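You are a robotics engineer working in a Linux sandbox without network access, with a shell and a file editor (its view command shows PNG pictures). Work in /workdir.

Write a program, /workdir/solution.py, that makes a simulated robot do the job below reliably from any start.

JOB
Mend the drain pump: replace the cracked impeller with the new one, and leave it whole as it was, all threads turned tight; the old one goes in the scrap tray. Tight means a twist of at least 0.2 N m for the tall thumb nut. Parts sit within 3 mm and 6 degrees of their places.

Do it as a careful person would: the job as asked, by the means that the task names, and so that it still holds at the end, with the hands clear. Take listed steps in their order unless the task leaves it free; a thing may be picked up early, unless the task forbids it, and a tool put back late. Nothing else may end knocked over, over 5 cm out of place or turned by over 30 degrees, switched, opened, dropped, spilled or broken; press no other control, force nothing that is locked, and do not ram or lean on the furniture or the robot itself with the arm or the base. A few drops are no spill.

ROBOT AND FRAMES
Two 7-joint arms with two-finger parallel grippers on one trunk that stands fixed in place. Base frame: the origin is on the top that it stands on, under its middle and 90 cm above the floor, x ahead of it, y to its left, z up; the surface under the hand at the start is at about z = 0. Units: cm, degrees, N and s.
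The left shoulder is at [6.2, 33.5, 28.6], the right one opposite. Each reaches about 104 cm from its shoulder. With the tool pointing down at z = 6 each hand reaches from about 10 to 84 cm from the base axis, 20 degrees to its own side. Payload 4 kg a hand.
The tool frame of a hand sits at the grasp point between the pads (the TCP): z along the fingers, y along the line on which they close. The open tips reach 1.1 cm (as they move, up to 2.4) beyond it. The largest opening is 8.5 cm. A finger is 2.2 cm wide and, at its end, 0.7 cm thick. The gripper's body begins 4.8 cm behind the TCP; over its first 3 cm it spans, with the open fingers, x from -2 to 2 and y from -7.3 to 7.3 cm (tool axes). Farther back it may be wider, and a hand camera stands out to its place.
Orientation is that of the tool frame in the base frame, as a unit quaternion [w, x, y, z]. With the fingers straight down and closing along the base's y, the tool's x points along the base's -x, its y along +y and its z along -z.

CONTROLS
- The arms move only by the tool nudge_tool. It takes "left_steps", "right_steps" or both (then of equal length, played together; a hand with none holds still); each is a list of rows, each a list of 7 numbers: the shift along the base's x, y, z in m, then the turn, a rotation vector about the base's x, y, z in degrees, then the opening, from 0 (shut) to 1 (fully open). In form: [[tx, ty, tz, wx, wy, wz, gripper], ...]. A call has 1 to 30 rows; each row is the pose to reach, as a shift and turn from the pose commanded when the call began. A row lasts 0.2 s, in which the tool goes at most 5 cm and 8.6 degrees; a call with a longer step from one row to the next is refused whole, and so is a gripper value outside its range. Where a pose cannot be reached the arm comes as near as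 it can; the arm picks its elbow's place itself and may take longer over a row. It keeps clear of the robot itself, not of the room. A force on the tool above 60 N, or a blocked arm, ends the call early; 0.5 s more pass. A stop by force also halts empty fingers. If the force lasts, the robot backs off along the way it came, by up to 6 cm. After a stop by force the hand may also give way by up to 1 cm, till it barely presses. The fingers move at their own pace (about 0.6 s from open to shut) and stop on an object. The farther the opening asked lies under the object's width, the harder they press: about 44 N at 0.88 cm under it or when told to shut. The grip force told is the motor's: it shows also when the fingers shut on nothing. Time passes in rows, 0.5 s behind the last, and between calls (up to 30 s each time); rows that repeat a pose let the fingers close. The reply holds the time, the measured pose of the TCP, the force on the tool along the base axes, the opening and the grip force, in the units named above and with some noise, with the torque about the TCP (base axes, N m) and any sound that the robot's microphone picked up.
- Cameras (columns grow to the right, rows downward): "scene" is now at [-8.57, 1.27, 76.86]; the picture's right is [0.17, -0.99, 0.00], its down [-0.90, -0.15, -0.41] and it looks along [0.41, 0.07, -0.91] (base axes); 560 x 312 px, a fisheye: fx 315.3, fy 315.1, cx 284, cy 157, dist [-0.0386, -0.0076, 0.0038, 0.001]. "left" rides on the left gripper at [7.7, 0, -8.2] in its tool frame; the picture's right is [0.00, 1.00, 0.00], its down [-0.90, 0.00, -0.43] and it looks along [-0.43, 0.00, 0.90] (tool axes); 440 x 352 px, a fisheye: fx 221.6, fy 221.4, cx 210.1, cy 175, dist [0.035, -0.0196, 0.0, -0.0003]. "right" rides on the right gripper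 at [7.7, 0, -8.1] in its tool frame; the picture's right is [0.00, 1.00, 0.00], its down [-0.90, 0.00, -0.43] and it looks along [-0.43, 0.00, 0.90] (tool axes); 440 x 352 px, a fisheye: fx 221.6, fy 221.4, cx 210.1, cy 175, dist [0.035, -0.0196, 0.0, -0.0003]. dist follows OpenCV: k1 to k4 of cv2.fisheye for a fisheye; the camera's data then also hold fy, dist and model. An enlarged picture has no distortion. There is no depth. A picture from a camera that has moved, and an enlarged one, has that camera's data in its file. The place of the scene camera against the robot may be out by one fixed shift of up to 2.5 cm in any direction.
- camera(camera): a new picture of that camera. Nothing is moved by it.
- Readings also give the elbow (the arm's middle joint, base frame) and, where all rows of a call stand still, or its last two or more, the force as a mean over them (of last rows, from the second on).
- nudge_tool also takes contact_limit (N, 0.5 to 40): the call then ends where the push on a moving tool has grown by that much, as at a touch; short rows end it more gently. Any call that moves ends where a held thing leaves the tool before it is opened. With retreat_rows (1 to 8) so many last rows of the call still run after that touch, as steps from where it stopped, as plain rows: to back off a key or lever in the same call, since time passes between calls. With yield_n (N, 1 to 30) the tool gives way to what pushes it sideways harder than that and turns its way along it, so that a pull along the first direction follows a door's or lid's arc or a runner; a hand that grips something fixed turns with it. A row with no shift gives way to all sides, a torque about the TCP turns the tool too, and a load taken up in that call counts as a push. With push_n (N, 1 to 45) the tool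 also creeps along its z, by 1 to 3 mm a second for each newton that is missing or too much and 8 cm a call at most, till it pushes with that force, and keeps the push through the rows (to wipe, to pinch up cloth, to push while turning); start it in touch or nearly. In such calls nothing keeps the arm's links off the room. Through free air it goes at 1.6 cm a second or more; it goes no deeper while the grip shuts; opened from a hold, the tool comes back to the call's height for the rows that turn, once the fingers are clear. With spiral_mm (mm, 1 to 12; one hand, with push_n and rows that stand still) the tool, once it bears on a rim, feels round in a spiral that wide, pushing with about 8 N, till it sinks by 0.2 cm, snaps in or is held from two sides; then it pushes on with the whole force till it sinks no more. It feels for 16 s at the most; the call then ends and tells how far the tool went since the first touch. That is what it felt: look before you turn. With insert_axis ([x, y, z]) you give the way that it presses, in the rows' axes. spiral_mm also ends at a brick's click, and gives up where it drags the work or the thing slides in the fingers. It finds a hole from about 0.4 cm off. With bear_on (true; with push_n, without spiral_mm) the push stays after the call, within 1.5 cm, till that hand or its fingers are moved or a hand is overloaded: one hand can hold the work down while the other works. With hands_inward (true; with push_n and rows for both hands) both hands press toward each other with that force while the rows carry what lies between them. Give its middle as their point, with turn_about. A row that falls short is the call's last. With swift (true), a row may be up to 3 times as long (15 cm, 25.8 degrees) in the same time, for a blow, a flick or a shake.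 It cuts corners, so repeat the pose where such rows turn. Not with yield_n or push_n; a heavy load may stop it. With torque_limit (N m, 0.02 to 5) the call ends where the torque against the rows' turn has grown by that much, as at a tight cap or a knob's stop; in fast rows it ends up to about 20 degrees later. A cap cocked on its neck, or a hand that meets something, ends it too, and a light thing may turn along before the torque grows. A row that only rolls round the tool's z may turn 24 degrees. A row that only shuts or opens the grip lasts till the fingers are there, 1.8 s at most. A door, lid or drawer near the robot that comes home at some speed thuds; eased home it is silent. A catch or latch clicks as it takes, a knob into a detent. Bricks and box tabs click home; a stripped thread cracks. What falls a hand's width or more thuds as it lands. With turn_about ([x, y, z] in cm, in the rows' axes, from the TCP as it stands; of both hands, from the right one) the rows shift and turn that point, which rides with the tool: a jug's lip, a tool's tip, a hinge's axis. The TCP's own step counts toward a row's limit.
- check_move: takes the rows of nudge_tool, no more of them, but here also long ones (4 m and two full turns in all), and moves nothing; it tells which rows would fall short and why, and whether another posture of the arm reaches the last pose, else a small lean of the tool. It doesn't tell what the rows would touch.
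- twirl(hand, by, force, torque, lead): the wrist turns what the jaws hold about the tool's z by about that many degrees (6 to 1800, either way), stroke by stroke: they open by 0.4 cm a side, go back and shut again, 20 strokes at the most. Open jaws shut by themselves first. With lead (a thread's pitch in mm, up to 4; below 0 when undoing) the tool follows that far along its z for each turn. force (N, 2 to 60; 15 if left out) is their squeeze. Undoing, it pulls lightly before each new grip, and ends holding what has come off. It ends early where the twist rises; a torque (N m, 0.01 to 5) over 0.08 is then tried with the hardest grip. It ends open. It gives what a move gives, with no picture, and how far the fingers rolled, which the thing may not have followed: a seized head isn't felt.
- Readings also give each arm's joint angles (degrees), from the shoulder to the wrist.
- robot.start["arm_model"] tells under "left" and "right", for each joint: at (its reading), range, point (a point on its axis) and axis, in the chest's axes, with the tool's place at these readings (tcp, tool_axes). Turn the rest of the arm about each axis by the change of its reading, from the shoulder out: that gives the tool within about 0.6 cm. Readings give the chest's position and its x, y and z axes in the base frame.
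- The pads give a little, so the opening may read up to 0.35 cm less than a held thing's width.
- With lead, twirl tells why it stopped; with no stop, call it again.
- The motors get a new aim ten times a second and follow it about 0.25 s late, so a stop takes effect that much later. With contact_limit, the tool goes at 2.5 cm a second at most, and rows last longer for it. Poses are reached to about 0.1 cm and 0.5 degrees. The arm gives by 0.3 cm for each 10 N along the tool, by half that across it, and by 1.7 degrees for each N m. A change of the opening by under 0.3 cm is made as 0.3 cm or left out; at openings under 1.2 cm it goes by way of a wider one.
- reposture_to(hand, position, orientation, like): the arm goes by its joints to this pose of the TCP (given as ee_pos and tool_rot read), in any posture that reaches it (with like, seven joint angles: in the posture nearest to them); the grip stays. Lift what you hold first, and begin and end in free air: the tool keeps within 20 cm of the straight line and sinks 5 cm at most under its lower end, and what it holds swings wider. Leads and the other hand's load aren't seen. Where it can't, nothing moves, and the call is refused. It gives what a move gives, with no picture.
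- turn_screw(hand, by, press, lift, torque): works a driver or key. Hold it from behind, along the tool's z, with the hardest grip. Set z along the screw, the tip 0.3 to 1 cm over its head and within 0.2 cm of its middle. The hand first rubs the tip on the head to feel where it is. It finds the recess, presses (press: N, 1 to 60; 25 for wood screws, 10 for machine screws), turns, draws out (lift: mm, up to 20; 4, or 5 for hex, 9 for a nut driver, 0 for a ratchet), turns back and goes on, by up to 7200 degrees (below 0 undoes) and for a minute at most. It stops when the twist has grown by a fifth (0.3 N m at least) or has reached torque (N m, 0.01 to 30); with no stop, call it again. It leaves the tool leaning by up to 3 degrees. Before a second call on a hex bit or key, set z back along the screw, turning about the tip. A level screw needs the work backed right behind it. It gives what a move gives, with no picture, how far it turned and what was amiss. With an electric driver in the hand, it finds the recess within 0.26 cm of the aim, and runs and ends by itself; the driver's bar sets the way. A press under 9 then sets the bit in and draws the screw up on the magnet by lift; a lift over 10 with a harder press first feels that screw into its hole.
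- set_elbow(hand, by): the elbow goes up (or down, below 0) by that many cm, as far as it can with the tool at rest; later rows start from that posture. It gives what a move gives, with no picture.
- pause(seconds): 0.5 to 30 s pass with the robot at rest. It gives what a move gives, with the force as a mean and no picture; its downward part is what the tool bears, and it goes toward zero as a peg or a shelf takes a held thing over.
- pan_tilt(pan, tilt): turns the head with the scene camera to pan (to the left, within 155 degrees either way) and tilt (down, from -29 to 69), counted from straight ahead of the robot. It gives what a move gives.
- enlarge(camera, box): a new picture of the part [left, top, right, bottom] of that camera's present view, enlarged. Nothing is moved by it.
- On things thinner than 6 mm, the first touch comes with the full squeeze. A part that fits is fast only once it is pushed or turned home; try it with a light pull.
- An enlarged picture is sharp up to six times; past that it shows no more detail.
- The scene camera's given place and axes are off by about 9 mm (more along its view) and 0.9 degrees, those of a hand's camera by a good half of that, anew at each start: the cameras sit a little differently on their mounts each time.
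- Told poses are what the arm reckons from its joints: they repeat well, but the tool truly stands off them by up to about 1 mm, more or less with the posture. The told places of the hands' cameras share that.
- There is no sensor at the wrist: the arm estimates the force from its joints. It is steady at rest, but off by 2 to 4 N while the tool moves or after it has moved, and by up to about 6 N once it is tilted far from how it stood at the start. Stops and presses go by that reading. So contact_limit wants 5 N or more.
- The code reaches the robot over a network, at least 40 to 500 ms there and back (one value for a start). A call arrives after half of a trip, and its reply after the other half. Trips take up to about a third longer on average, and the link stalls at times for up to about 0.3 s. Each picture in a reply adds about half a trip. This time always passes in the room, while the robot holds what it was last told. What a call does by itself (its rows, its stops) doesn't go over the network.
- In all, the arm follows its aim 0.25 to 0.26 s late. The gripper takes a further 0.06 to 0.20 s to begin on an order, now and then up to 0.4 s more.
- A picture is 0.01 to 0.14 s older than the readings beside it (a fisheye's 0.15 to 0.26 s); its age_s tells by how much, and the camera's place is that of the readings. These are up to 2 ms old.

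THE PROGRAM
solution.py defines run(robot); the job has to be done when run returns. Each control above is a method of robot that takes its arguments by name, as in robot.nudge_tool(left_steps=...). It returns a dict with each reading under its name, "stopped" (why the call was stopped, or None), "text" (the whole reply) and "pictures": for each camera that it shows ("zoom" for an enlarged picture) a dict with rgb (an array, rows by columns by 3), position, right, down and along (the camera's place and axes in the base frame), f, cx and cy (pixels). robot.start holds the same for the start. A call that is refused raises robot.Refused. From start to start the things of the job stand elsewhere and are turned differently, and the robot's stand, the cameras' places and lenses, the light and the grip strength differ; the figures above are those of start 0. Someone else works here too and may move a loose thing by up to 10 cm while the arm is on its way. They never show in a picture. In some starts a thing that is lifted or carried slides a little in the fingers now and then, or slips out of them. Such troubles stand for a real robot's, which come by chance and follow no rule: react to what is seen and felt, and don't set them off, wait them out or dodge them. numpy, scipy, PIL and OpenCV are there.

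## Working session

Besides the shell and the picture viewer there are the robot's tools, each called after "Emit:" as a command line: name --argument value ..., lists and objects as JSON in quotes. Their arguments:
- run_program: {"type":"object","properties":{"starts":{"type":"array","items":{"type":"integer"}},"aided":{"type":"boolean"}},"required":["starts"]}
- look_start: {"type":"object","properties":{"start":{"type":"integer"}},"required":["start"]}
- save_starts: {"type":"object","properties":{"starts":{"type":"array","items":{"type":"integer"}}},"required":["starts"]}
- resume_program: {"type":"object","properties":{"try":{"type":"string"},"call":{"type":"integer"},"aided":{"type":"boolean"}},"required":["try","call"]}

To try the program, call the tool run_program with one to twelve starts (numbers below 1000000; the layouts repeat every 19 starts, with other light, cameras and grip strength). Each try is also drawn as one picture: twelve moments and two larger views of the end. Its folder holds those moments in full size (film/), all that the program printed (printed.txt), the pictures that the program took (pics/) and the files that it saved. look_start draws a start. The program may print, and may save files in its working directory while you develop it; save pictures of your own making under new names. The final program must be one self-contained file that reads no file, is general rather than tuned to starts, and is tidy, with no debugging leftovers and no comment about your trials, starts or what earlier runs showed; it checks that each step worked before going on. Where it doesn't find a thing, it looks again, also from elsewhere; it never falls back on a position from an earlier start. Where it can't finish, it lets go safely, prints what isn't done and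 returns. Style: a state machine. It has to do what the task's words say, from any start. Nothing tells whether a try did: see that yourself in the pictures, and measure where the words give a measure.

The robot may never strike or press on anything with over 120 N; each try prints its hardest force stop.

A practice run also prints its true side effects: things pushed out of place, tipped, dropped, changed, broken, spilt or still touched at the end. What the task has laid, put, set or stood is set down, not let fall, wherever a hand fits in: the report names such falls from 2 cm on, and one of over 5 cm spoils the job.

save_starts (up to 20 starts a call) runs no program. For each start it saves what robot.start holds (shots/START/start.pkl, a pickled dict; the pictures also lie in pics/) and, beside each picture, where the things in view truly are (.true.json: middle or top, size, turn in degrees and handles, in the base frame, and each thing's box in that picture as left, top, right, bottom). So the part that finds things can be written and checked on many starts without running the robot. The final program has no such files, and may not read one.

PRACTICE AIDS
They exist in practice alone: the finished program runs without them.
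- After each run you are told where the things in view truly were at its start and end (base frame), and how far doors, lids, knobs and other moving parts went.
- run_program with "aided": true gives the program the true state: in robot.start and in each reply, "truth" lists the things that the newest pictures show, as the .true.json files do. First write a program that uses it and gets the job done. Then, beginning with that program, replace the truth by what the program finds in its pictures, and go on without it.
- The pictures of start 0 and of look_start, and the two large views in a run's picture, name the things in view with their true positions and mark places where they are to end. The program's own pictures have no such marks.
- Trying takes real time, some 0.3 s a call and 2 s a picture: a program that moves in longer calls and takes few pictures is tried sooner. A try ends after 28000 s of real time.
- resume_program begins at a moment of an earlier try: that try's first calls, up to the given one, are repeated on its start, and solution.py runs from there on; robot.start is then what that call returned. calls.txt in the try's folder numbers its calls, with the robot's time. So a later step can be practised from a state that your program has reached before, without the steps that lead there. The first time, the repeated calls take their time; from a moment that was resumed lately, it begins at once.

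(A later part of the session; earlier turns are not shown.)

```bash
cd /workdir && cat src/5_job.py
```

```text
# --------------------------------------------------------------------------------------------- job

PARK, SCRAP, SEAT = "set aside", "put in the scrap tray", "fitted"
LOOKOUTS = [tool_pose((x, y, 30), -10) for x, y in
            ((32, 2), (31, 18), (32, -16), (41, 6), (24, 10), (41, -14), (25, 23), (30, -30), (22, -6))]
THREAD_PITCH = 0.1
THREAD_LENGTH = 0.6
STROKE = 2 * ROLL
STROKE_LEAD = THREAD_PITCH * STROKE / 360
TIGHT = 0.3                             # N m
SURE = 0.55                             # share of an outline that has to be seen
TRIES = 14                              # goes at one task


class Repair:
    """The state machine. Each state is a method that returns the next one, or None at the end."""

    def __init__(self, robot):
        self.robot = robot
        self.arm = Arm(robot, "right")
        self.eye = Eye(robot, self.arm)
        self.bench = bench = Bench(self.arm)
        self.tasks = [(part, PARK) for part in (*bench.nuts, bench.housing, bench.cap)] + [(bench.old, SCRAP)]
        self.tasks += [(part, SEAT) for part in (bench.new, bench.cap, bench.housing, *reversed(bench.nuts))]
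        self.tries = 0                  # goes at the present task
        self.misses = 0                 # failed insertions in the present hold
        self.goal = None                # where the part goes now: PARK may come before the task's own goal
        self.hold = None                # the planned tool pose in the part's frame
        self.missing = None             # the thing to search for

    def run(self):
        state = self.survey
        while state:
            try:
                state = state()
            except Slipped:
                state = self.recover
            except (Stuck, self.robot.Refused) as trouble:
                print(f"Stopping: {trouble}")
                state = None if state == self.give_up else self.give_up
        for part, goal in self.tasks:
            print(f"Not done: the {part.name} is not {goal}.")

    @property
    def part(self):
        return self.tasks[0][0]

    def count_try(self):
        self.tries += 1
        if self.tries > TRIES:
            raise Stuck(f"too many tries with the {self.part.name}")

    # ---- moving

    def over(self, tool):
        """The tool pose, lifted so that the hand and its load pass over everything on the board."""
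        points, load = hull(0.0), self.arm.load
        lowest = apply(tool, points)[:, 2].min()
        if load:
            rim = lattice([-load.radius, load.radius], [-load.radius, load.radius], [0, load.height])
            lowest = min(lowest, apply(tool @ load.offset, rim)[..., 2].min())
        return raised(tool, max(0, self.bench.top() + 1.2 - lowest))

    def travel(self, tool, opening=None):
        """Rise, then go to above a tool pose."""
        start, end = self.over(self.arm.pose), self.over(tool)
        pace = 2.0 if self.arm.load else 4.0
        if start[2, 3] > self.arm.level + 0.3:
            self.arm.move(start, pace=pace)
        for _ in range(2):
            if self.arm.move(end, opening=opening, pace=pace):
                return True
        return False

    def descend(self, tool):
        """Line up over a tool pose, then go down to it unless something is in the way."""
        if norm((tool - self.arm.pose)[:2, 3]) > 0.15 or norm(turn_of(tool @ inv(self.arm.pose))) > 1:
            self.arm.move(raised(tool, self.arm.level - tool[2, 3]), pace=2.0)
        return self.arm.feel(tool)

    def let_go(self):
        part, self.arm.load = self.arm.load, None
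        part.ride(None)
        self.arm.jaws(part.grip.gape)

    # ---- looking

    def see(self, thing, reach=1.0, around=None):
        """Look where a thing should be, and correct its pose. False if it isn't there."""
        before, grain = thing.pose, grain_of(thing)
        view = self.eye.zoom(*(around or (thing.middle, thing.size + reach)))
        scene = self.bench.scene()
        if reach > 2 * grain:
            thing.pose = sweep(view, thing, scene, level_shifts(reach, grain), grain)[1]
        if fit(view, thing, scene, STANDING, pose(thing.middle), 2 * grain)[0] > SURE:
            return True
        thing.pose = before
        return False

    def see_pump(self, part, reach=1.0):
        """Look at the pump round the seat of a part."""
        place = apply(self.bench.motor.pose @ part.seat, UP)
        return self.see(self.bench.motor, reach, (place, 5.5 if part in self.bench.nuts else 8.0))

    def see_part(self, part, reach=1.0):
        """Look at a part, or at the pump if the part is on it. What isn't there is noted as missing."""
        mounted = part.carrier is self.bench.motor
        self.missing = part.carrier if mounted else part
        return self.see_pump(part, reach) if mounted else self.see(part, reach)

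    def see_load(self):
        """Measure how the part sits between the fingers. False if it can't be made out."""
        part = self.arm.load
        before, grain = part.offset, grain_of(part)
        view = self.eye.zoom(part.middle, part.size + 1.3)
        scene = self.bench.scene()

        def between_pads():
            return pose(apply(part.pose, part.grip.level * UP), turn_of(self.arm.pose))

        share = fit(view, part, scene, GRIPPED, between_pads(), grain)[0]
        if share > 0.7 and abs((part.offset - before)[0, 3]) < 0.1:
            return True
        options = []
        for start in (before, part.offset):
            part.offset = start
            shifts = lattice(span(0.5, grain), 0, span(2.0, grain)).reshape(-1, 3) @ self.arm.pose[:3, :3].T
            part.pose = sweep(view, part, scene, shifts, grain)[1]
            options.append((fit(view, part, scene, SLIDING, between_pads(), 3 * grain)[0], part.offset))
        share, found = max(options, key=lambda option: option[0])
        part.offset = found if share > SURE else before
        return share > SURE

    def recognise(self, thing, spot, facing):
        """Zoom in on a spot, and try there every way in which the thing can lie."""
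        view = self.eye.zoom(spot, thing.size + 2.5)
        ray = spot - view.eye
        ground = [other for other in self.bench.scene() if other is not self.arm]
        floor = max(0, view.eye[2] + ray[2] * cast(ground, view.eye, ray[None])[0][0])
        grain, options = grain_of(thing), []
        shifts = level_shifts(1.2 + 0.25 * thing.size, grain)
        for rest in thing.rests:
            middle = apply(rest, UP * thing.height / 2)
            place = view.eye + ray * (floor + middle[2] - view.eye[2]) / ray[2]
            repeats = thing.repeats if abs(rest[2, 2]) > 0.999 else 360
            for turn in span(repeats / 2, np.degrees(1.5 * grain / thing.size)):
                thing.pose = pose(place, (facing + turn) * UP) @ pose(-middle) @ rest
                options.append(sweep(view, thing, self.bench.scene(), shifts, grain))
        fits = []
        for _, thing.pose in sorted(options, key=lambda option: -option[0])[:5]:
            share, count = fit(view, thing, self.bench.scene(), STANDING, pose(thing.middle), 2.5 * grain)
            fits.append(((share - 0.45) * count, share, thing.pose))
        _, share, found = max(fits, key=lambda option: option[0])
        thing.pose = found if share > SURE else None
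        return share > SURE

    def find(self, thing):
        """Search for a thing, from one lookout after another."""
        last = thing.pose
        near = None if last is None else last[:3, 3]
        reference = last if last is not None else self.bench.motor.pose
        facing = 0 if reference is None else np.degrees(np.arctan2(reference[1, 0], reference[0, 0]))
        thing.carrier, thing.offset = None, None
        start = self.arm.pose[:3, 3] if near is None else near
        for lookout in sorted(LOOKOUTS, key=lambda tool: norm((tool[:3, 3] - start)[:2])):
            if norm(lookout[:3, 3] - self.arm.pose[:3, 3]) > 1:
                self.travel(lookout, None if self.arm.load else FULL_OPENING)
            for spot in self.bench.likely_spots(self.eye.whole(), thing, near)[:3]:
                if self.recognise(thing, spot, facing):
                    return
        raise Stuck(f"can't find the {thing.name}")

    # ---- planning

    def places(self, part, goal, terrain):
        """Groups of poses that the part may take at its goal, the best group first."""
        turns = [spin(angle) for angle in range(0, 360, 20)]
        if goal == PARK:
            return [[pose(spot) @ turn for turn in turns] for spot in self.bench.free_spots(part, terrain)]
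        if goal == SCRAP:
            return [[raised(self.bench.tray.pose, TRAY_FLOOR) @ turn for turn in turns]]
        seat = self.bench.motor.pose @ part.seat
        return [[seat] if part.repeats else [seat @ turn for turn in turns]]

    def plan_hold(self, part, goal, terrain):
        """The easiest hold that takes the part from where it is to the goal, or None."""
        points, threading = hull(part.grip.gape), part in self.bench.nuts and goal == SEAT
        for places in self.places(part, goal, terrain):
            least, best = np.inf, None
            for tilt in [0] if threading else sorted(span(30, 10), key=abs):
                for turn in range(0, 360, 60 if part.repeats == 60 else 20):
                    hold = grasp(part, turn, tilt)
                    strain = terrain.strain(part.pose @ hold, points)
                    if strain < least and not threading:
                        strain += terrain.easiest([place @ hold for place in places], points)[0]
                    if strain < least:
                        least, best = strain, hold
            if best is not None:
                return best
        return None

    def plan_place(self, goal):
        """The easiest pose at the goal for the part as it is held, or None."""
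        part = self.arm.load
        terrain, hold = Terrain(self.bench, part), inv(part.offset)
        if part in self.bench.nuts and goal == SEAT:
            return rolled(self.bench.motor.pose @ part.seat @ hold, ROLL) @ part.offset
        points = hull(part.grip.gape)
        for places in self.places(part, goal, terrain):
            for spare in (0.0, 1.0, 5.0):
                strain, tool = terrain.easiest([raised(place @ hold, spare) for place in places], points)
                if strain < np.inf:
                    return raised(tool, -spare) @ part.offset
                if goal == SEAT:
                    break
        return None

    # ---- states

    def survey(self):
        """Take the idle hand out of the way, and find the board and what stands on it."""
        idle = Arm(self.robot, "left")
        x, y, z = idle.pose[:3, 3]
        idle.move(raised(idle.pose, max(0, 34 - z)), pose((0, max(0, 56 - y), max(0, 34 - z))) @ idle.pose)
        for lookout in LOOKOUTS:
            self.travel(lookout, FULL_OPENING)
            if self.bench.find_board(self.eye.whole()):
                break
        else:
            raise Stuck("can't find the board")
        for thing in (self.bench.motor, self.bench.tray, self.bench.new):
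            self.find(thing)
        return self.calibrate

    def calibrate(self):
        """Look at the pump from four sides, to learn how the camera sits on the hand."""
        motor, views, places = self.bench.motor, [], []
        above, grain = tool_pose(apply(motor.pose, 20 * UP), 0), grain_of(motor)
        for roll in (135, 45, -45, -135):
            self.travel(rolled(above, roll))
            view = self.eye.zoom(apply(motor.pose, 7 * UP), 10)
            before, scene = motor.pose, self.bench.scene()
            motor.pose = sweep(view, motor, scene, level_shifts(3, grain), grain)[1]
            if fit(view, motor, scene, (1, 1, 1, 0, 0, 5), pose(motor.middle), 0.8)[0] < SURE:
                self.count_try()
                self.find(motor)
                return self.calibrate
            views.append(view)
            places.append(motor.pose[:3, 3])
            motor.pose = raised(motor.pose, before[2, 3] - motor.pose[2, 3])
        middle = np.r_[np.mean(places, axis=0)[:2], BOARD_TOP]
        motor.pose = pose(middle, turn_of(motor.pose))
        shift = np.mean([(middle - place) @ view.camera[:3, :3] for view, place in zip(views, places)], axis=0)
        self.eye.error = self.eye.error @ pose(shift)
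        if self.eye.calibrate(views, motor, self.bench.scene()) < SURE:
            self.count_try()
            self.eye.error = np.eye(4)
            return self.calibrate
        return self.choose

    def choose(self):
        """Strike off the tasks that are done, and go on with the first one that isn't."""
        while self.tasks:
            part, goal = self.tasks[0]
            if goal == SEAT:
                done = part.carrier is self.bench.motor
            elif goal == SCRAP:
                done = self.bench.in_tray(part)
            else:
                done = part.middle[2] < 6 and norm((part.middle - self.bench.motor.middle)[:2]) > 10
            if not done:
                return self.approach
            self.tasks.pop(0)
            self.tries = 0
        return self.inspect

    def approach(self):
        """Plan a hold on the part, go above it and see whether it is there."""
        self.count_try()
        part, self.goal = self.tasks[0]
        if part in self.bench.nuts and part.carrier:
            self.hold = inv(part.pose) @ rolled(part.pose @ grasp(part, 0, 0), -ROLL)
        else:
            terrain = Terrain(self.bench, part)
            self.hold = self.plan_hold(part, self.goal, terrain)
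            if self.hold is None:
                self.goal, self.hold = PARK, self.plan_hold(part, PARK, terrain)
            if self.hold is None:
                raise Stuck(f"no way to get at the {part.name}")
        before = part.middle
        if not self.travel(part.pose @ self.hold, part.grip.gape):
            return self.approach
        if not self.see_part(part, 2.0):
            return self.search
        return self.grip if norm(part.middle - before) < 1.5 else self.approach

    def search(self):
        self.count_try()
        self.find(self.missing)
        return self.carry if self.arm.load else self.choose

    def grip(self):
        """Go down round the part, make sure that it is still there, and shut the jaws on it."""
        part, arm, before = self.part, self.arm, self.part.middle
        if not self.descend(part.pose @ self.hold):
            return self.approach
        if not self.see_part(part, 0.0) or norm(part.middle - before) > 0.5:
            return self.approach
        arm.move(part.pose @ self.hold)
        arm.jaws(part.grip.width - 1.2)
        if abs(arm.width - part.grip.width) > 0.3:
            arm.jaws(part.grip.gape)
            return self.approach
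        return self.unscrew if part in self.bench.nuts and part.carrier else self.lift

    def comes_off(self):
        """Pull lightly on a gripped nut; if its thread holds, let it down again."""
        level = self.arm.level
        self.arm.lift(0.4)
        if self.arm.level > level + 0.13:
            return True
        self.arm.lift(-0.4)
        return False

    def unscrew(self):
        nut, arm = self.part, self.arm
        hold = inv(arm.pose) @ nut.pose
        for stroke in range(1, 13):
            arm.twist(STROKE, STROKE_LEAD, nut.grip.width - 1.2)
            if abs(arm.width - nut.grip.width) > 0.3:
                break
            if stroke * STROKE_LEAD > 0.85 * THREAD_LENGTH and self.comes_off():
                nut.pose = arm.pose @ hold
                return self.lift
            arm.twist(-STROKE, 0, nut.grip.gape)
        arm.jaws(nut.grip.gape)
        return self.approach

    def lift(self):
        """Draw the gripped part straight up, off its stud or shaft if it is on one."""
        part, arm = self.part, self.arm
        carrier, offset, start = part.carrier, part.offset, arm.pose
        part.ride(arm)
        arm.load, self.misses = part, 0
        if arm.feel(raised(start, part.entry + 0.5), force=20):
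            return self.carry
        arm.feel(start)
        self.let_go()
        part.carrier, part.offset = carrier, offset
        return self.approach

    def carry(self):
        """Take the part to above its goal, and see that the goal and the hold are as thought."""
        part, bench = self.part, self.bench
        place = self.plan_place(self.goal)
        if place is None and self.goal == PARK:
            raise Stuck(f"no room for the {part.name}")
        if place is None or not self.travel(place @ inv(part.offset)):
            self.count_try()
            self.goal = PARK
            return self.carry
        if self.goal == PARK:
            bench.note_clutter(self.eye.whole())
        else:
            self.missing = bench.tray if self.goal == SCRAP else bench.motor
            if not (self.see(bench.tray, 2.0) if self.goal == SCRAP else self.see_pump(part, 2.0)):
                return self.search
        if not self.see_load() and self.goal == SEAT:
            self.goal = PARK
            return self.carry
        self.place = self.plan_place(self.goal)
        if self.place is None or norm((self.place - place)[:3, 3]) > 2.5:
            self.count_try()
            return self.carry
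        return self.insert if self.goal == SEAT else self.set_down

    def set_down(self):
        """Lower the part until it touches, let go, and see that it stays."""
        part, arm = self.part, self.arm
        tool = self.place @ inv(part.offset)
        if self.descend(raised(tool, 0.7)) and arm.feel(raised(tool, -0.5), pace=0.15):
            arm.feel(raised(tool, -6), pace=0.3)
        if arm.level > tool[2, 3] + 1.5:
            self.see_load()
            if part.pose[2, 3] > self.place[2, 3] + 1.5:
                self.count_try()
                self.bench.cluttered |= norm((GRID - self.place[:3, 3])[..., :2], axis=-1) < 2
                return self.carry
        self.let_go()
        part.pose = self.place
        self.travel(arm.pose)
        return self.choose if self.see_part(part) else self.search

    def insert(self):
        """Line the part up just above its stud or shaft, and feel it down."""
        part, arm, motor = self.part, self.arm, self.bench.motor
        seat = inv(motor.pose) @ self.place

        def tool(height):
            return raised(motor.pose @ seat @ inv(part.offset), height)

        self.descend(tool(part.entry + 0.5))
        for _ in range(3):
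            if not (self.see_load() and self.see_pump(part, 0.0)):
                self.count_try()
                return self.carry
            off = norm((tool(part.entry + 0.5) - arm.pose)[:3, 3])
            arm.move(tool(part.entry + 0.5), pace=0.5)
            if off < 0.25:
                break
        arm.feel(tool(-0.3), pace=0.15)
        short = arm.level - tool(0)[2, 3]
        if part in self.bench.nuts and 0.2 < short < 1.0:
            return self.screw
        if part is self.bench.cap and abs(short) < 0.4:
            return self.press
        if abs(short) < 0.25:
            return self.confirm
        self.count_try()
        self.misses += 1
        arm.feel(tool(part.entry + 0.5), force=20)
        if self.misses < 3:
            return self.insert
        self.goal = PARK
        return self.carry

    def press(self):
        """Push the cap until it snaps home."""
        arm, pushed, level = self.arm, 0.0, self.arm.level
        while "snap" not in arm.reply["text"] and pushed < 1.5:
            arm.lift(-0.2)
            pushed += 0.2
        snapped = "snap" in arm.reply["text"]
        arm.lift(pushed - (level - arm.level))
        if snapped:
            return self.confirm
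        self.count_try()
        return self.lift

    def screw(self):
        """Start the nut on its thread, run it down and tighten it."""
        nut, arm, shut = self.part, self.arm, self.part.grip.width - 1.2
        for _ in range(3):
            arm.lift(-0.12)
            arm.twist(-STROKE, -STROKE_LEAD, shut, torque_limit=TIGHT)
            if arm.reply["stopped"] or not self.comes_off():
                break
            arm.twist(STROKE, 0, shut)
            arm.feel(raised(arm.pose, -1), pace=0.15)
        else:
            self.count_try()
            self.goal = PARK
            return self.lift
        arm.load = None
        nut.mount(self.bench.motor)
        for _ in range(10):
            arm.twist(ROLL - arm.roll, 0, nut.grip.gape)
            if arm.twist(-STROKE, -STROKE_LEAD, shut, torque_limit=TIGHT):
                break
        return self.tighten

    def tighten(self):
        arm = self.arm
        arm.jaws(self.part.grip.gape)
        arm.twist(60 - arm.roll, 0, self.part.grip.gape)
        arm.read(self.robot.twirl(hand=arm.side, by=90, torque=TIGHT, lead=10 * THREAD_PITCH))
        arm.jaws(self.part.grip.gape)
        return self.confirm

    def confirm(self):
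        """Let go of a part that has gone home, and see that it sits in its place."""
        part, motor = self.part, self.bench.motor
        if self.arm.load:
            self.let_go()
        part.mount(motor)
        self.arm.move(raised(self.arm.pose, 4.5))
        self.see_pump(part, 0.0)
        view = self.eye.zoom(part.middle, part.size + 1)
        share = fit(view, part, self.bench.scene(), (0.05, 0.05, 0.5, 0, 0, 2), pose(part.middle), 0.4)[0]
        if share > SURE and norm((part.offset - part.seat)[:3, 3]) < 0.25:
            part.mount(motor)
            return self.choose
        raise Stuck(f"the {part.name} doesn't sit right")

    def recover(self):
        """A part has slipped out: take the hand away and search for the part."""
        self.missing, self.arm.load = self.arm.load, None
        self.missing.ride(None)
        self.travel(self.arm.pose)
        return self.search

    def inspect(self):
        """Make sure that the cracked impeller still lies in the tray."""
        bench = self.bench
        self.travel(min(LOOKOUTS, key=lambda tool: norm(tool[:3, 3] - bench.tray.middle)), FULL_OPENING)
        for thing in (bench.tray, bench.old):
            if not self.see(thing):
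                self.find(thing)
        if bench.in_tray(bench.old):
            return None
        self.tasks.append((bench.old, SCRAP))
        return self.choose

    def give_up(self):
        """Set down whatever is in the hand, and take the hand away."""
        arm = self.arm
        try:
            if arm.load:
                place = self.plan_place(PARK)
                if place is not None:
                    self.travel(place @ inv(arm.load.offset))
                arm.feel(raised(arm.pose, -arm.level), pace=0.3)
                self.let_go()
        except Slipped:
            arm.load = None
        arm.jaws(max(arm.opening, arm.width + 1))
        self.travel(raised(arm.pose, max(0, 25 - arm.level)))


def run(robot):
    Repair(robot).run()
```

```bash
cd /workdir && wc runs/008_start*/log.txt && cut -c1-210 runs/008_start0/log.txt | grep -v '^   \.' | head -150
```

```text
   354   8593  44319 runs/008_start0/log.txt
   200   4764  24565 runs/008_start10/log.txt
   300   7622  39083 runs/008_start17/log.txt
   106   1907   9893 runs/008_start3/log.txt
   960  22886 117860 total
== survey [thumb nut 1 set aside] goal None tries 0 t 0 call 0
  #3 recognise pump True 0.77/358 0.82/352 0.82/352 0.82/352 0.78/358 at [28.47 11.2   5.4 ] yaw 0.4 tilt 0.0 | err [-0.03  0.2   0.  ] true yaw 0 tilt 0 cpu 6.8
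  #5 recognise scrap tray True 0.88/193 0.88/193 0.88/193 0.89/193 0.63/192 at [23.54 30.41  2.3 ] yaw 1.0 tilt 0.0 cpu 1.2
  #7 recognise new impeller True 0.90/345 0.90/345 0.90/345 0.63/352 0.90/345 at [ 26.67 -20.29   1.8 ] yaw 0.4 tilt 0.0 | err [ 0.17 -0.29  0.  ] true yaw 0 tilt 0 cpu 0.6
== calibrate [thumb nut 1 set aside] goal None tries 0 t 3 call 9
  error [-0.11 -0.3   0.35] [-0.23 -0.08  0.42] ['0.95/393', '0.94/369', '0.88/366', '0.89/371'] at [28.4  11.02  5.4 ] yaw -0.1 tilt 0.0 | err [-0.1   0.02  0.  ] true yaw 0 tilt 0
== approach [thumb nut 1 set aside] goal None tries 0 t 25 call 17
  #12 see pump True 0.94/141 at [28.39 11.03  5.4 ] yaw -0.2 tilt 0.0 | err [-0.11  0.03  0.  ] true yaw 0 tilt 0 cpu 0.3
== grip [thumb nut 1 set aside] goal set aside tries 1 t 29 call 19
  #13 see pump True 0.91/119 at [28.36 10.99  5.4 ] yaw -0.2 tilt 0.0 | err [-0.14 -0.01  0.  ] true yaw 0 tilt 0 cpu 0.2
== unscrew [thumb nut 1 set aside] goal set aside tries 1 t 34 call 23
== lift [thumb nut 1 set aside] goal set aside tries 1 t 111 call 39
== carry [thumb nut 1 set aside] goal set aside tries 1 t 113 call 40
  #15 see_load thumb nut 1 True 0.83/151 at [28.42 -2.86 17.11] yaw -100.2 tilt 0.1 | err [-0.08  0.04  0.01] true yaw 79 tilt 1 inhand [0.11 0.03 5.81] turn [-0.39  0.14  0.21] planned [0.   0.   5.73] cpu 0.0
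== set_down [thumb nut 1 set aside] goal set aside tries 1 t 117 call 44
  #16 see thumb nut 1 True 0.91/250 at [28.57 -2.78  3.2 ] yaw -100.0 tilt 0.0 | err [-0.03  0.02  0.  ] true yaw 79 tilt 0 cpu 0.0
== approach [thumb nut 2 set aside] goal set aside tries 0 t 134 call 55
  #17 see pump True 0.96/164 at [28.42 10.94  5.4 ] yaw -0.7 tilt 0.0 | err [-0.08  0.04  0.  ] true yaw -1 tilt 0 cpu 0.2
== grip [thumb nut 2 set aside] goal set aside tries 1 t 141 call 58
  #18 see pump True 0.94/149 at [28.43 10.89  5.4 ] yaw -0.8 tilt 0.0 | err [-0.07 -0.01  0.  ] true yaw -1 tilt 0 cpu 0.2
== unscrew [thumb nut 2 set aside] goal set aside tries 1 t 148 call 63
== lift [thumb nut 2 set aside] goal set aside tries 1 t 226 call 79
== carry [thumb nut 2 set aside] goal set aside tries 1 t 228 call 80
  #20 see_load thumb nut 2 True 0.97/159 at [39.94  2.03 17.24] yaw 0.1 tilt 0.2 | err [-0.06  0.03  0.04] true yaw 72 tilt 0 inhand [-0.11 -0.02  5.76] turn [ 0.15 -0.17  0.06] planned [0.   0.   5.73] cpu 0.0
== set_down [thumb nut 2 set aside] goal set aside tries 1 t 232 call 84
  #21 see thumb nut 2 True 0.89/250 at [39.95  2.07  3.2 ] yaw 0.0 tilt 0.0 | err [-0.05  0.07  0.  ] true yaw 71 tilt 0 cpu 0.1
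== approach [thumb nut 3 set aside] goal set aside tries 0 t 248 call 94
  #22 see pump True 0.92/122 at [28.46 11.04  5.4 ] yaw -0.5 tilt 0.0 | err [-0.14  0.14  0.  ] true yaw -1 tilt 0 cpu 0.2
== grip [thumb nut 3 set aside] goal set aside tries 1 t 256 call 97
  #23 see pump True 0.81/104 at [28.42 10.96  5.4 ] yaw -0.5 tilt 0.0 | err [-0.18  0.06  0.  ] true yaw -1 tilt 0 cpu 0.1
== unscrew [thumb nut 3 set aside] goal set aside tries 1 t 260 call 101
== lift [thumb nut 3 set aside] goal set aside tries 1 t 336 call 117
== carry [thumb nut 3 set aside] goal set aside tries 1 t 337 call 118
  #25 see_load thumb nut 3 True 0.82/149 0.79/156 0.79/157 at [39.43 20.64 17.21] yaw 139.9 tilt 4.0 | err [-0.07  0.04  0.01] true yaw 79 tilt 0 inhand [-0.08 -0.02  5.77] turn [ 0.26 -3.74  0.51] planned [0. 
== set_down [thumb nut 3 set aside] goal set aside tries 1 t 342 call 122
  #26 see thumb nut 3 True 0.98/232 at [39.75 19.86  3.2 ] yaw 140.0 tilt 0.0 | err [-0.05 -0.04  0.  ] true yaw 80 tilt 0 cpu 0.1
== approach [housing set aside] goal set aside tries 0 t 359 call 133
  #27 see pump True 0.83/361 at [28.33 11.05  5.4 ] yaw -0.4 tilt 0.0 | err [-0.17  0.15 -0.  ] true yaw -1 tilt 0 cpu 0.3
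== grip [housing set aside] goal set aside tries 1 t 361 call 135
  #28 see pump True 0.87/307 at [28.39 10.94  5.4 ] yaw -0.5 tilt 0.0 | err [-0.11  0.04 -0.  ] true yaw -1 tilt 0 cpu 0.2
== lift [housing set aside] goal set aside tries 1 t 366 call 139
== carry [housing set aside] goal set aside tries 1 t 368 call 140
  #30 see_load housing True 0.81/297 at [ 36.44 -13.    15.03] yaw -40.1 tilt 0.4 | err [-0.16  0.1  -0.07] true yaw -40 tilt 0 inhand [ 0.05 -0.02  6.94] turn [-0.21  0.15  0.26] planned [0.   0.   6.89] cpu 0
== set_down [housing set aside] goal set aside tries 1 t 372 call 144
  #31 see housing True 0.93/363 at [ 36.   -11.46   4.2 ] yaw -40.4 tilt 0.0 | err [-0.1   0.04  0.  ] true yaw -40 tilt 0 cpu 0.1
== approach [shaft cap set aside] goal set aside tries 0 t 388 call 155
  #32 see pump True 0.91/457 at [28.44 10.9   5.4 ] yaw -0.7 tilt 0.0 | err [-0.06  0.    0.  ] true yaw -1 tilt 0 cpu 0.2
== grip [shaft cap set aside] goal set aside tries 1 t 391 call 157
  #33 see pump True 0.88/390 at [28.42 10.91  5.4 ] yaw -0.6 tilt 0.0 | err [-0.08  0.01  0.  ] true yaw -1 tilt 0 cpu 0.2
== lift [shaft cap set aside] goal set aside tries 1 t 396 call 162
== carry [shaft cap set aside] goal set aside tries 1 t 397 call 163
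  #35 see_load shaft cap True 0.98/56 at [21.33 -2.71 11.79] yaw -20.0 tilt 0.1 | err [-0.07  0.09 -0.01] true yaw -20 tilt 0 inhand [-0.05  0.01  2.66] turn [ 0.34 -0.12 -0.02] planned [0.   0.   2.66] cpu 0.0
== set_down [shaft cap set aside] goal set aside tries 1 t 401 call 167
  #36 see shaft cap True 1.00/142 at [21.9  -2.75  1.65] yaw -20.0 tilt 0.0 | err [-0.1   0.05 -0.05] true yaw -20 tilt 0 cpu 0.1
== approach [cracked impeller put in the scrap tray] goal set aside tries 0 t 415 call 177
  #37 see pump True 0.87/451 at [28.44 10.88  5.4 ] yaw -0.6 tilt 0.0 | err [-0.06 -0.02  0.  ] true yaw -1 tilt 0 cpu 0.2
== grip [cracked impeller put in the scrap tray] goal put in the scrap tray tries 1 t 417 call 179
  #38 see pump True 0.89/401 at [28.37 10.95  5.4 ] yaw -0.6 tilt 0.0 | err [-0.13  0.05  0.  ] true yaw -1 tilt 0 cpu 0.2
== lift [cracked impeller put in the scrap tray] goal put in the scrap tray tries 1 t 422 call 183
== carry [cracked impeller put in the scrap tray] goal put in the scrap tray tries 1 t 424 call 184
  #39 see scrap tray True 0.65/156 at [23.59 29.97  2.3 ] yaw -0.1 tilt 0.0 | err [0.09 0.07 0.  ] true yaw 0 tilt 0 cpu 0.1
  #40 see_load cracked impeller True 0.97/267 at [23.54 30.38 12.01] yaw 41.7 tilt 0.2 | err [-0.16 -0.02 -0.09] true yaw 41 tilt 1 inhand [-0.03 -0.02  2.58] turn [ 0.12  0.2  -0.66] planned [ 0.   -0.    2.55
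== set_down [cracked impeller put in the scrap tray] goal put in the scrap tray tries 1 t 428 call 188
  #41 see cracked impeller True 0.90/367 at [23.66 30.03  2.2 ] yaw 39.3 tilt 0.0 | err [-0.14  0.03  0.  ] true yaw 39 tilt 0 cpu 0.1
== approach [new impeller fitted] goal put in the scrap tray tries 0 t 443 call 198
  #42 see new impeller True 0.97/358 at [ 26.4 -20.    1.8] yaw -0.0 tilt 0.0 | err [-0.1  0.1  0. ] true yaw 0 tilt 0 cpu 0.1
== grip [new impeller fitted] goal fitted tries 1 t 447 call 200
  #43 see new impeller False 0.29/336 at [ 26.4 -20.    1.8] yaw -0.0 tilt 0.0 | err [-0.1  0.1  0. ] true yaw 0 tilt 0 cpu 0.1
== approach [new impeller fitted] goal fitted tries 1 t 454 call 204
  #44 see new impeller True 0.96/357 at [ 26.39 -20.04   1.8 ] yaw -0.1 tilt 0.0 | err [-0.11  0.06  0.  ] true yaw 0 tilt 0 cpu 0.1
== grip [new impeller fitted] goal fitted tries 2 t 456 call 207
  #45 see new impeller False 0.29/336 at [ 26.39 -20.04   1.8 ] yaw -0.1 tilt 0.0 | err [-0.11  0.06  0.  ] true yaw 0 tilt 0 cpu 0.1
== approach [new impeller fitted] goal fitted tries 2 t 462 call 210
  #46 see new impeller True 0.97/357 at [ 26.38 -20.04   1.8 ] yaw -0.1 tilt 0.0 | err [-0.12  0.06  0.  ] true yaw 0 tilt 0 cpu 0.2
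== grip [new impeller fitted] goal fitted tries 3 t 465 call 213
  #47 see new impeller False 0.27/335 at [ 26.38 -20.04   1.8 ] yaw -0.1 tilt 0.0 | err [-0.12  0.06  0.  ] true yaw 0 tilt 0 cpu 0.1
== approach [new impeller fitted] goal fitted tries 3 t 472 call 217
  #48 see new impeller True 0.97/358 at [ 26.39 -20.02   1.8 ] yaw -0.1 tilt 0.0 | err [-0.11  0.08  0.  ] true yaw 0 tilt 0 cpu 0.1
== grip [new impeller fitted] goal fitted tries 4 t 474 call 220
  #49 see new impeller False 0.27/338 at [ 26.39 -20.02   1.8 ] yaw -0.1 tilt 0.0 | err [-0.11  0.08  0.  ] true yaw 0 tilt 0 cpu 0.1
== approach [new impeller fitted] goal fitted tries 4 t 481 call 224
  #50 see new impeller True 0.96/359 at [ 26.39 -20.01   1.8 ] yaw -0.1 tilt 0.0 | err [-0.11  0.09  0.  ] true yaw 0 tilt 0 cpu 0.1
== grip [new impeller fitted] goal fitted tries 5 t 483 call 227
  #51 see new impeller False 0.26/335 at [ 26.39 -20.01   1.8 ] yaw -0.1 tilt 0.0 | err [-0.11  0.09  0.  ] true yaw 0 tilt 0 cpu 0.1
== approach [new impeller fitted] goal fitted tries 5 t 490 call 231
  #52 see new impeller True 0.95/357 at [ 26.39 -20.02   1.8 ] yaw -0.1 tilt 0.0 | err [-0.11  0.08  0.  ] true yaw 0 tilt 0 cpu 0.1
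== grip [new impeller fitted] goal fitted tries 6 t 493 call 234
  #53 see new impeller False 0.28/335 at [ 26.39 -20.02   1.8 ] yaw -0.1 tilt 0.0 | err [-0.11  0.08  0.  ] true yaw 0 tilt 0 cpu 0.1
== approach [new impeller fitted] goal fitted tries 6 t 498 call 237
  #54 see new impeller True 0.96/358 at [ 26.39 -20.04   1.8 ] yaw -0.1 tilt 0.0 | err [-0.11  0.06  0.  ] true yaw 0 tilt 0 cpu 0.1
== grip [new impeller fitted] goal fitted tries 7 t 501 call 240
  #55 see new impeller False 0.28/335 at [ 26.39 -20.04   1.8 ] yaw -0.1 tilt 0.0 | err [-0.11  0.06  0.  ] true yaw 0 tilt 0 cpu 0.1
== approach [new impeller fitted] goal fitted tries 7 t 507 call 243
  #56 see new impeller True 0.97/358 at [ 26.38 -20.04   1.8 ] yaw -0.1 tilt 0.0 | err [-0.12  0.06  0.  ] true yaw 0 tilt 0 cpu 0.1
== grip [new impeller fitted] goal fitted tries 8 t 509 call 246
  #57 see new impeller False 0.30/337 at [ 26.38 -20.04   1.8 ] yaw -0.1 tilt 0.0 | err [-0.12  0.06  0.  ] true yaw 0 tilt 0 cpu 0.1
== approach [new impeller fitted] goal fitted tries 8 t 516 call 250
  #58 see new impeller True 0.96/358 at [ 26.42 -20.04   1.8 ] yaw -0.2 tilt 0.0 | err [-0.08  0.06  0.  ] true yaw 0 tilt 0 cpu 0.1
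== grip [new impeller fitted] goal fitted tries 9 t 519 call 253
  #59 see new impeller False 0.32/336 at [ 26.42 -20.04   1.8 ] yaw -0.2 tilt 0.0 | err [-0.08  0.06  0.  ] true yaw 0 tilt 0 cpu 0.1
== approach [new impeller fitted] goal fitted tries 9 t 525 call 257
  #60 see new impeller True 0.96/358 at [ 26.39 -20.02   1.8 ] yaw -0.1 tilt 0.0 | err [-0.11  0.08  0.  ] true yaw 0 tilt 0 cpu 0.2
== grip [new impeller fitted] goal fitted tries 10 t 528 call 260
  #61 see new impeller False 0.30/337 at [ 26.39 -20.02   1.8 ] yaw -0.1 tilt 0.0 | err [-0.11  0.08  0.  ] true yaw 0 tilt 0 cpu 0.1
== approach [new impeller fitted] goal fitted tries 10 t 535 call 264
  #62 see new impeller True 0.96/358 at [ 26.37 -20.05   1.8 ] yaw -0.1 tilt 0.0 | err [-0.13  0.05  0.  ] true yaw 0 tilt 0 cpu 0.1
== grip [new impeller fitted] goal fitted tries 11 t 537 call 267
  #63 see new impeller False 0.25/337 at [ 26.37 -20.05   1.8 ] yaw -0.1 tilt 0.0 | err [-0.13  0.05  0.  ] true yaw 0 tilt 0 cpu 0.2
== approach [new impeller fitted] goal fitted tries 11 t 543 call 270
  #64 see new impeller True 0.96/357 at [ 26.38 -20.03   1.8 ] yaw -0.1 tilt 0.0 | err [-0.12  0.07  0.  ] true yaw 0 tilt 0 cpu 0.1
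== grip [new impeller fitted] goal fitted tries 12 t 546 call 273
  #65 see new impeller False 0.27/338 at [ 26.38 -20.03   1.8 ] yaw -0.1 tilt 0.0 | err [-0.12  0.07  0.  ] true yaw 0 tilt 0 cpu 0.1
== approach [new impeller fitted] goal fitted tries 12 t 552 call 276
  #66 see new impeller True 0.96/357 at [ 26.39 -20.02   1.8 ] yaw -0.1 tilt 0.0 | err [-0.11  0.08  0.  ] true yaw 0 tilt 0 cpu 0.2
== grip [new impeller fitted] goal fitted tries 13 t 554 call 279
  #67 see new impeller False 0.31/337 at [ 26.39 -20.02   1.8 ] yaw -0.1 tilt 0.0 | err [-0.11  0.08  0.  ] true yaw 0 tilt 0 cpu 0.1
== approach [new impeller fitted] goal fitted tries 13 t 561 call 283
  #68 see new impeller True 0.96/357 at [ 26.42 -20.01   1.8 ] yaw -0.1 tilt 0.0 | err [-0.08  0.09  0.  ] true yaw 0 tilt 0 cpu 0.1
== grip [new impeller fitted] goal fitted tries 14 t 564 call 286
  #69 see new impeller False 0.29/336 at [ 26.42 -20.01   1.8 ] yaw -0.1 tilt 0.0 | err [-0.08  0.09  0.  ] true yaw 0 tilt 0 cpu 0.1
== approach [new impeller fitted] goal fitted tries 14 t 569 call 289
  !! Stuck('too many tries with the new impeller')
PRINT Stopping: too many tries with the new impeller
== give_up [new impeller fitted] goal fitted tries 15 t 569 call 289
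PRINT Not done: the new impeller is not fitted.
PRINT Not done: the shaft cap is not fitted.
PRINT Not done: the housing is not fitted.
PRINT Not done: the thumb nut 3 is not fitted.
PRINT Not done: the thumb nut 2 is not fitted.
PRINT Not done: the thumb nut 1 is not fitted.
END 573.0 cpu 27.283681408
```

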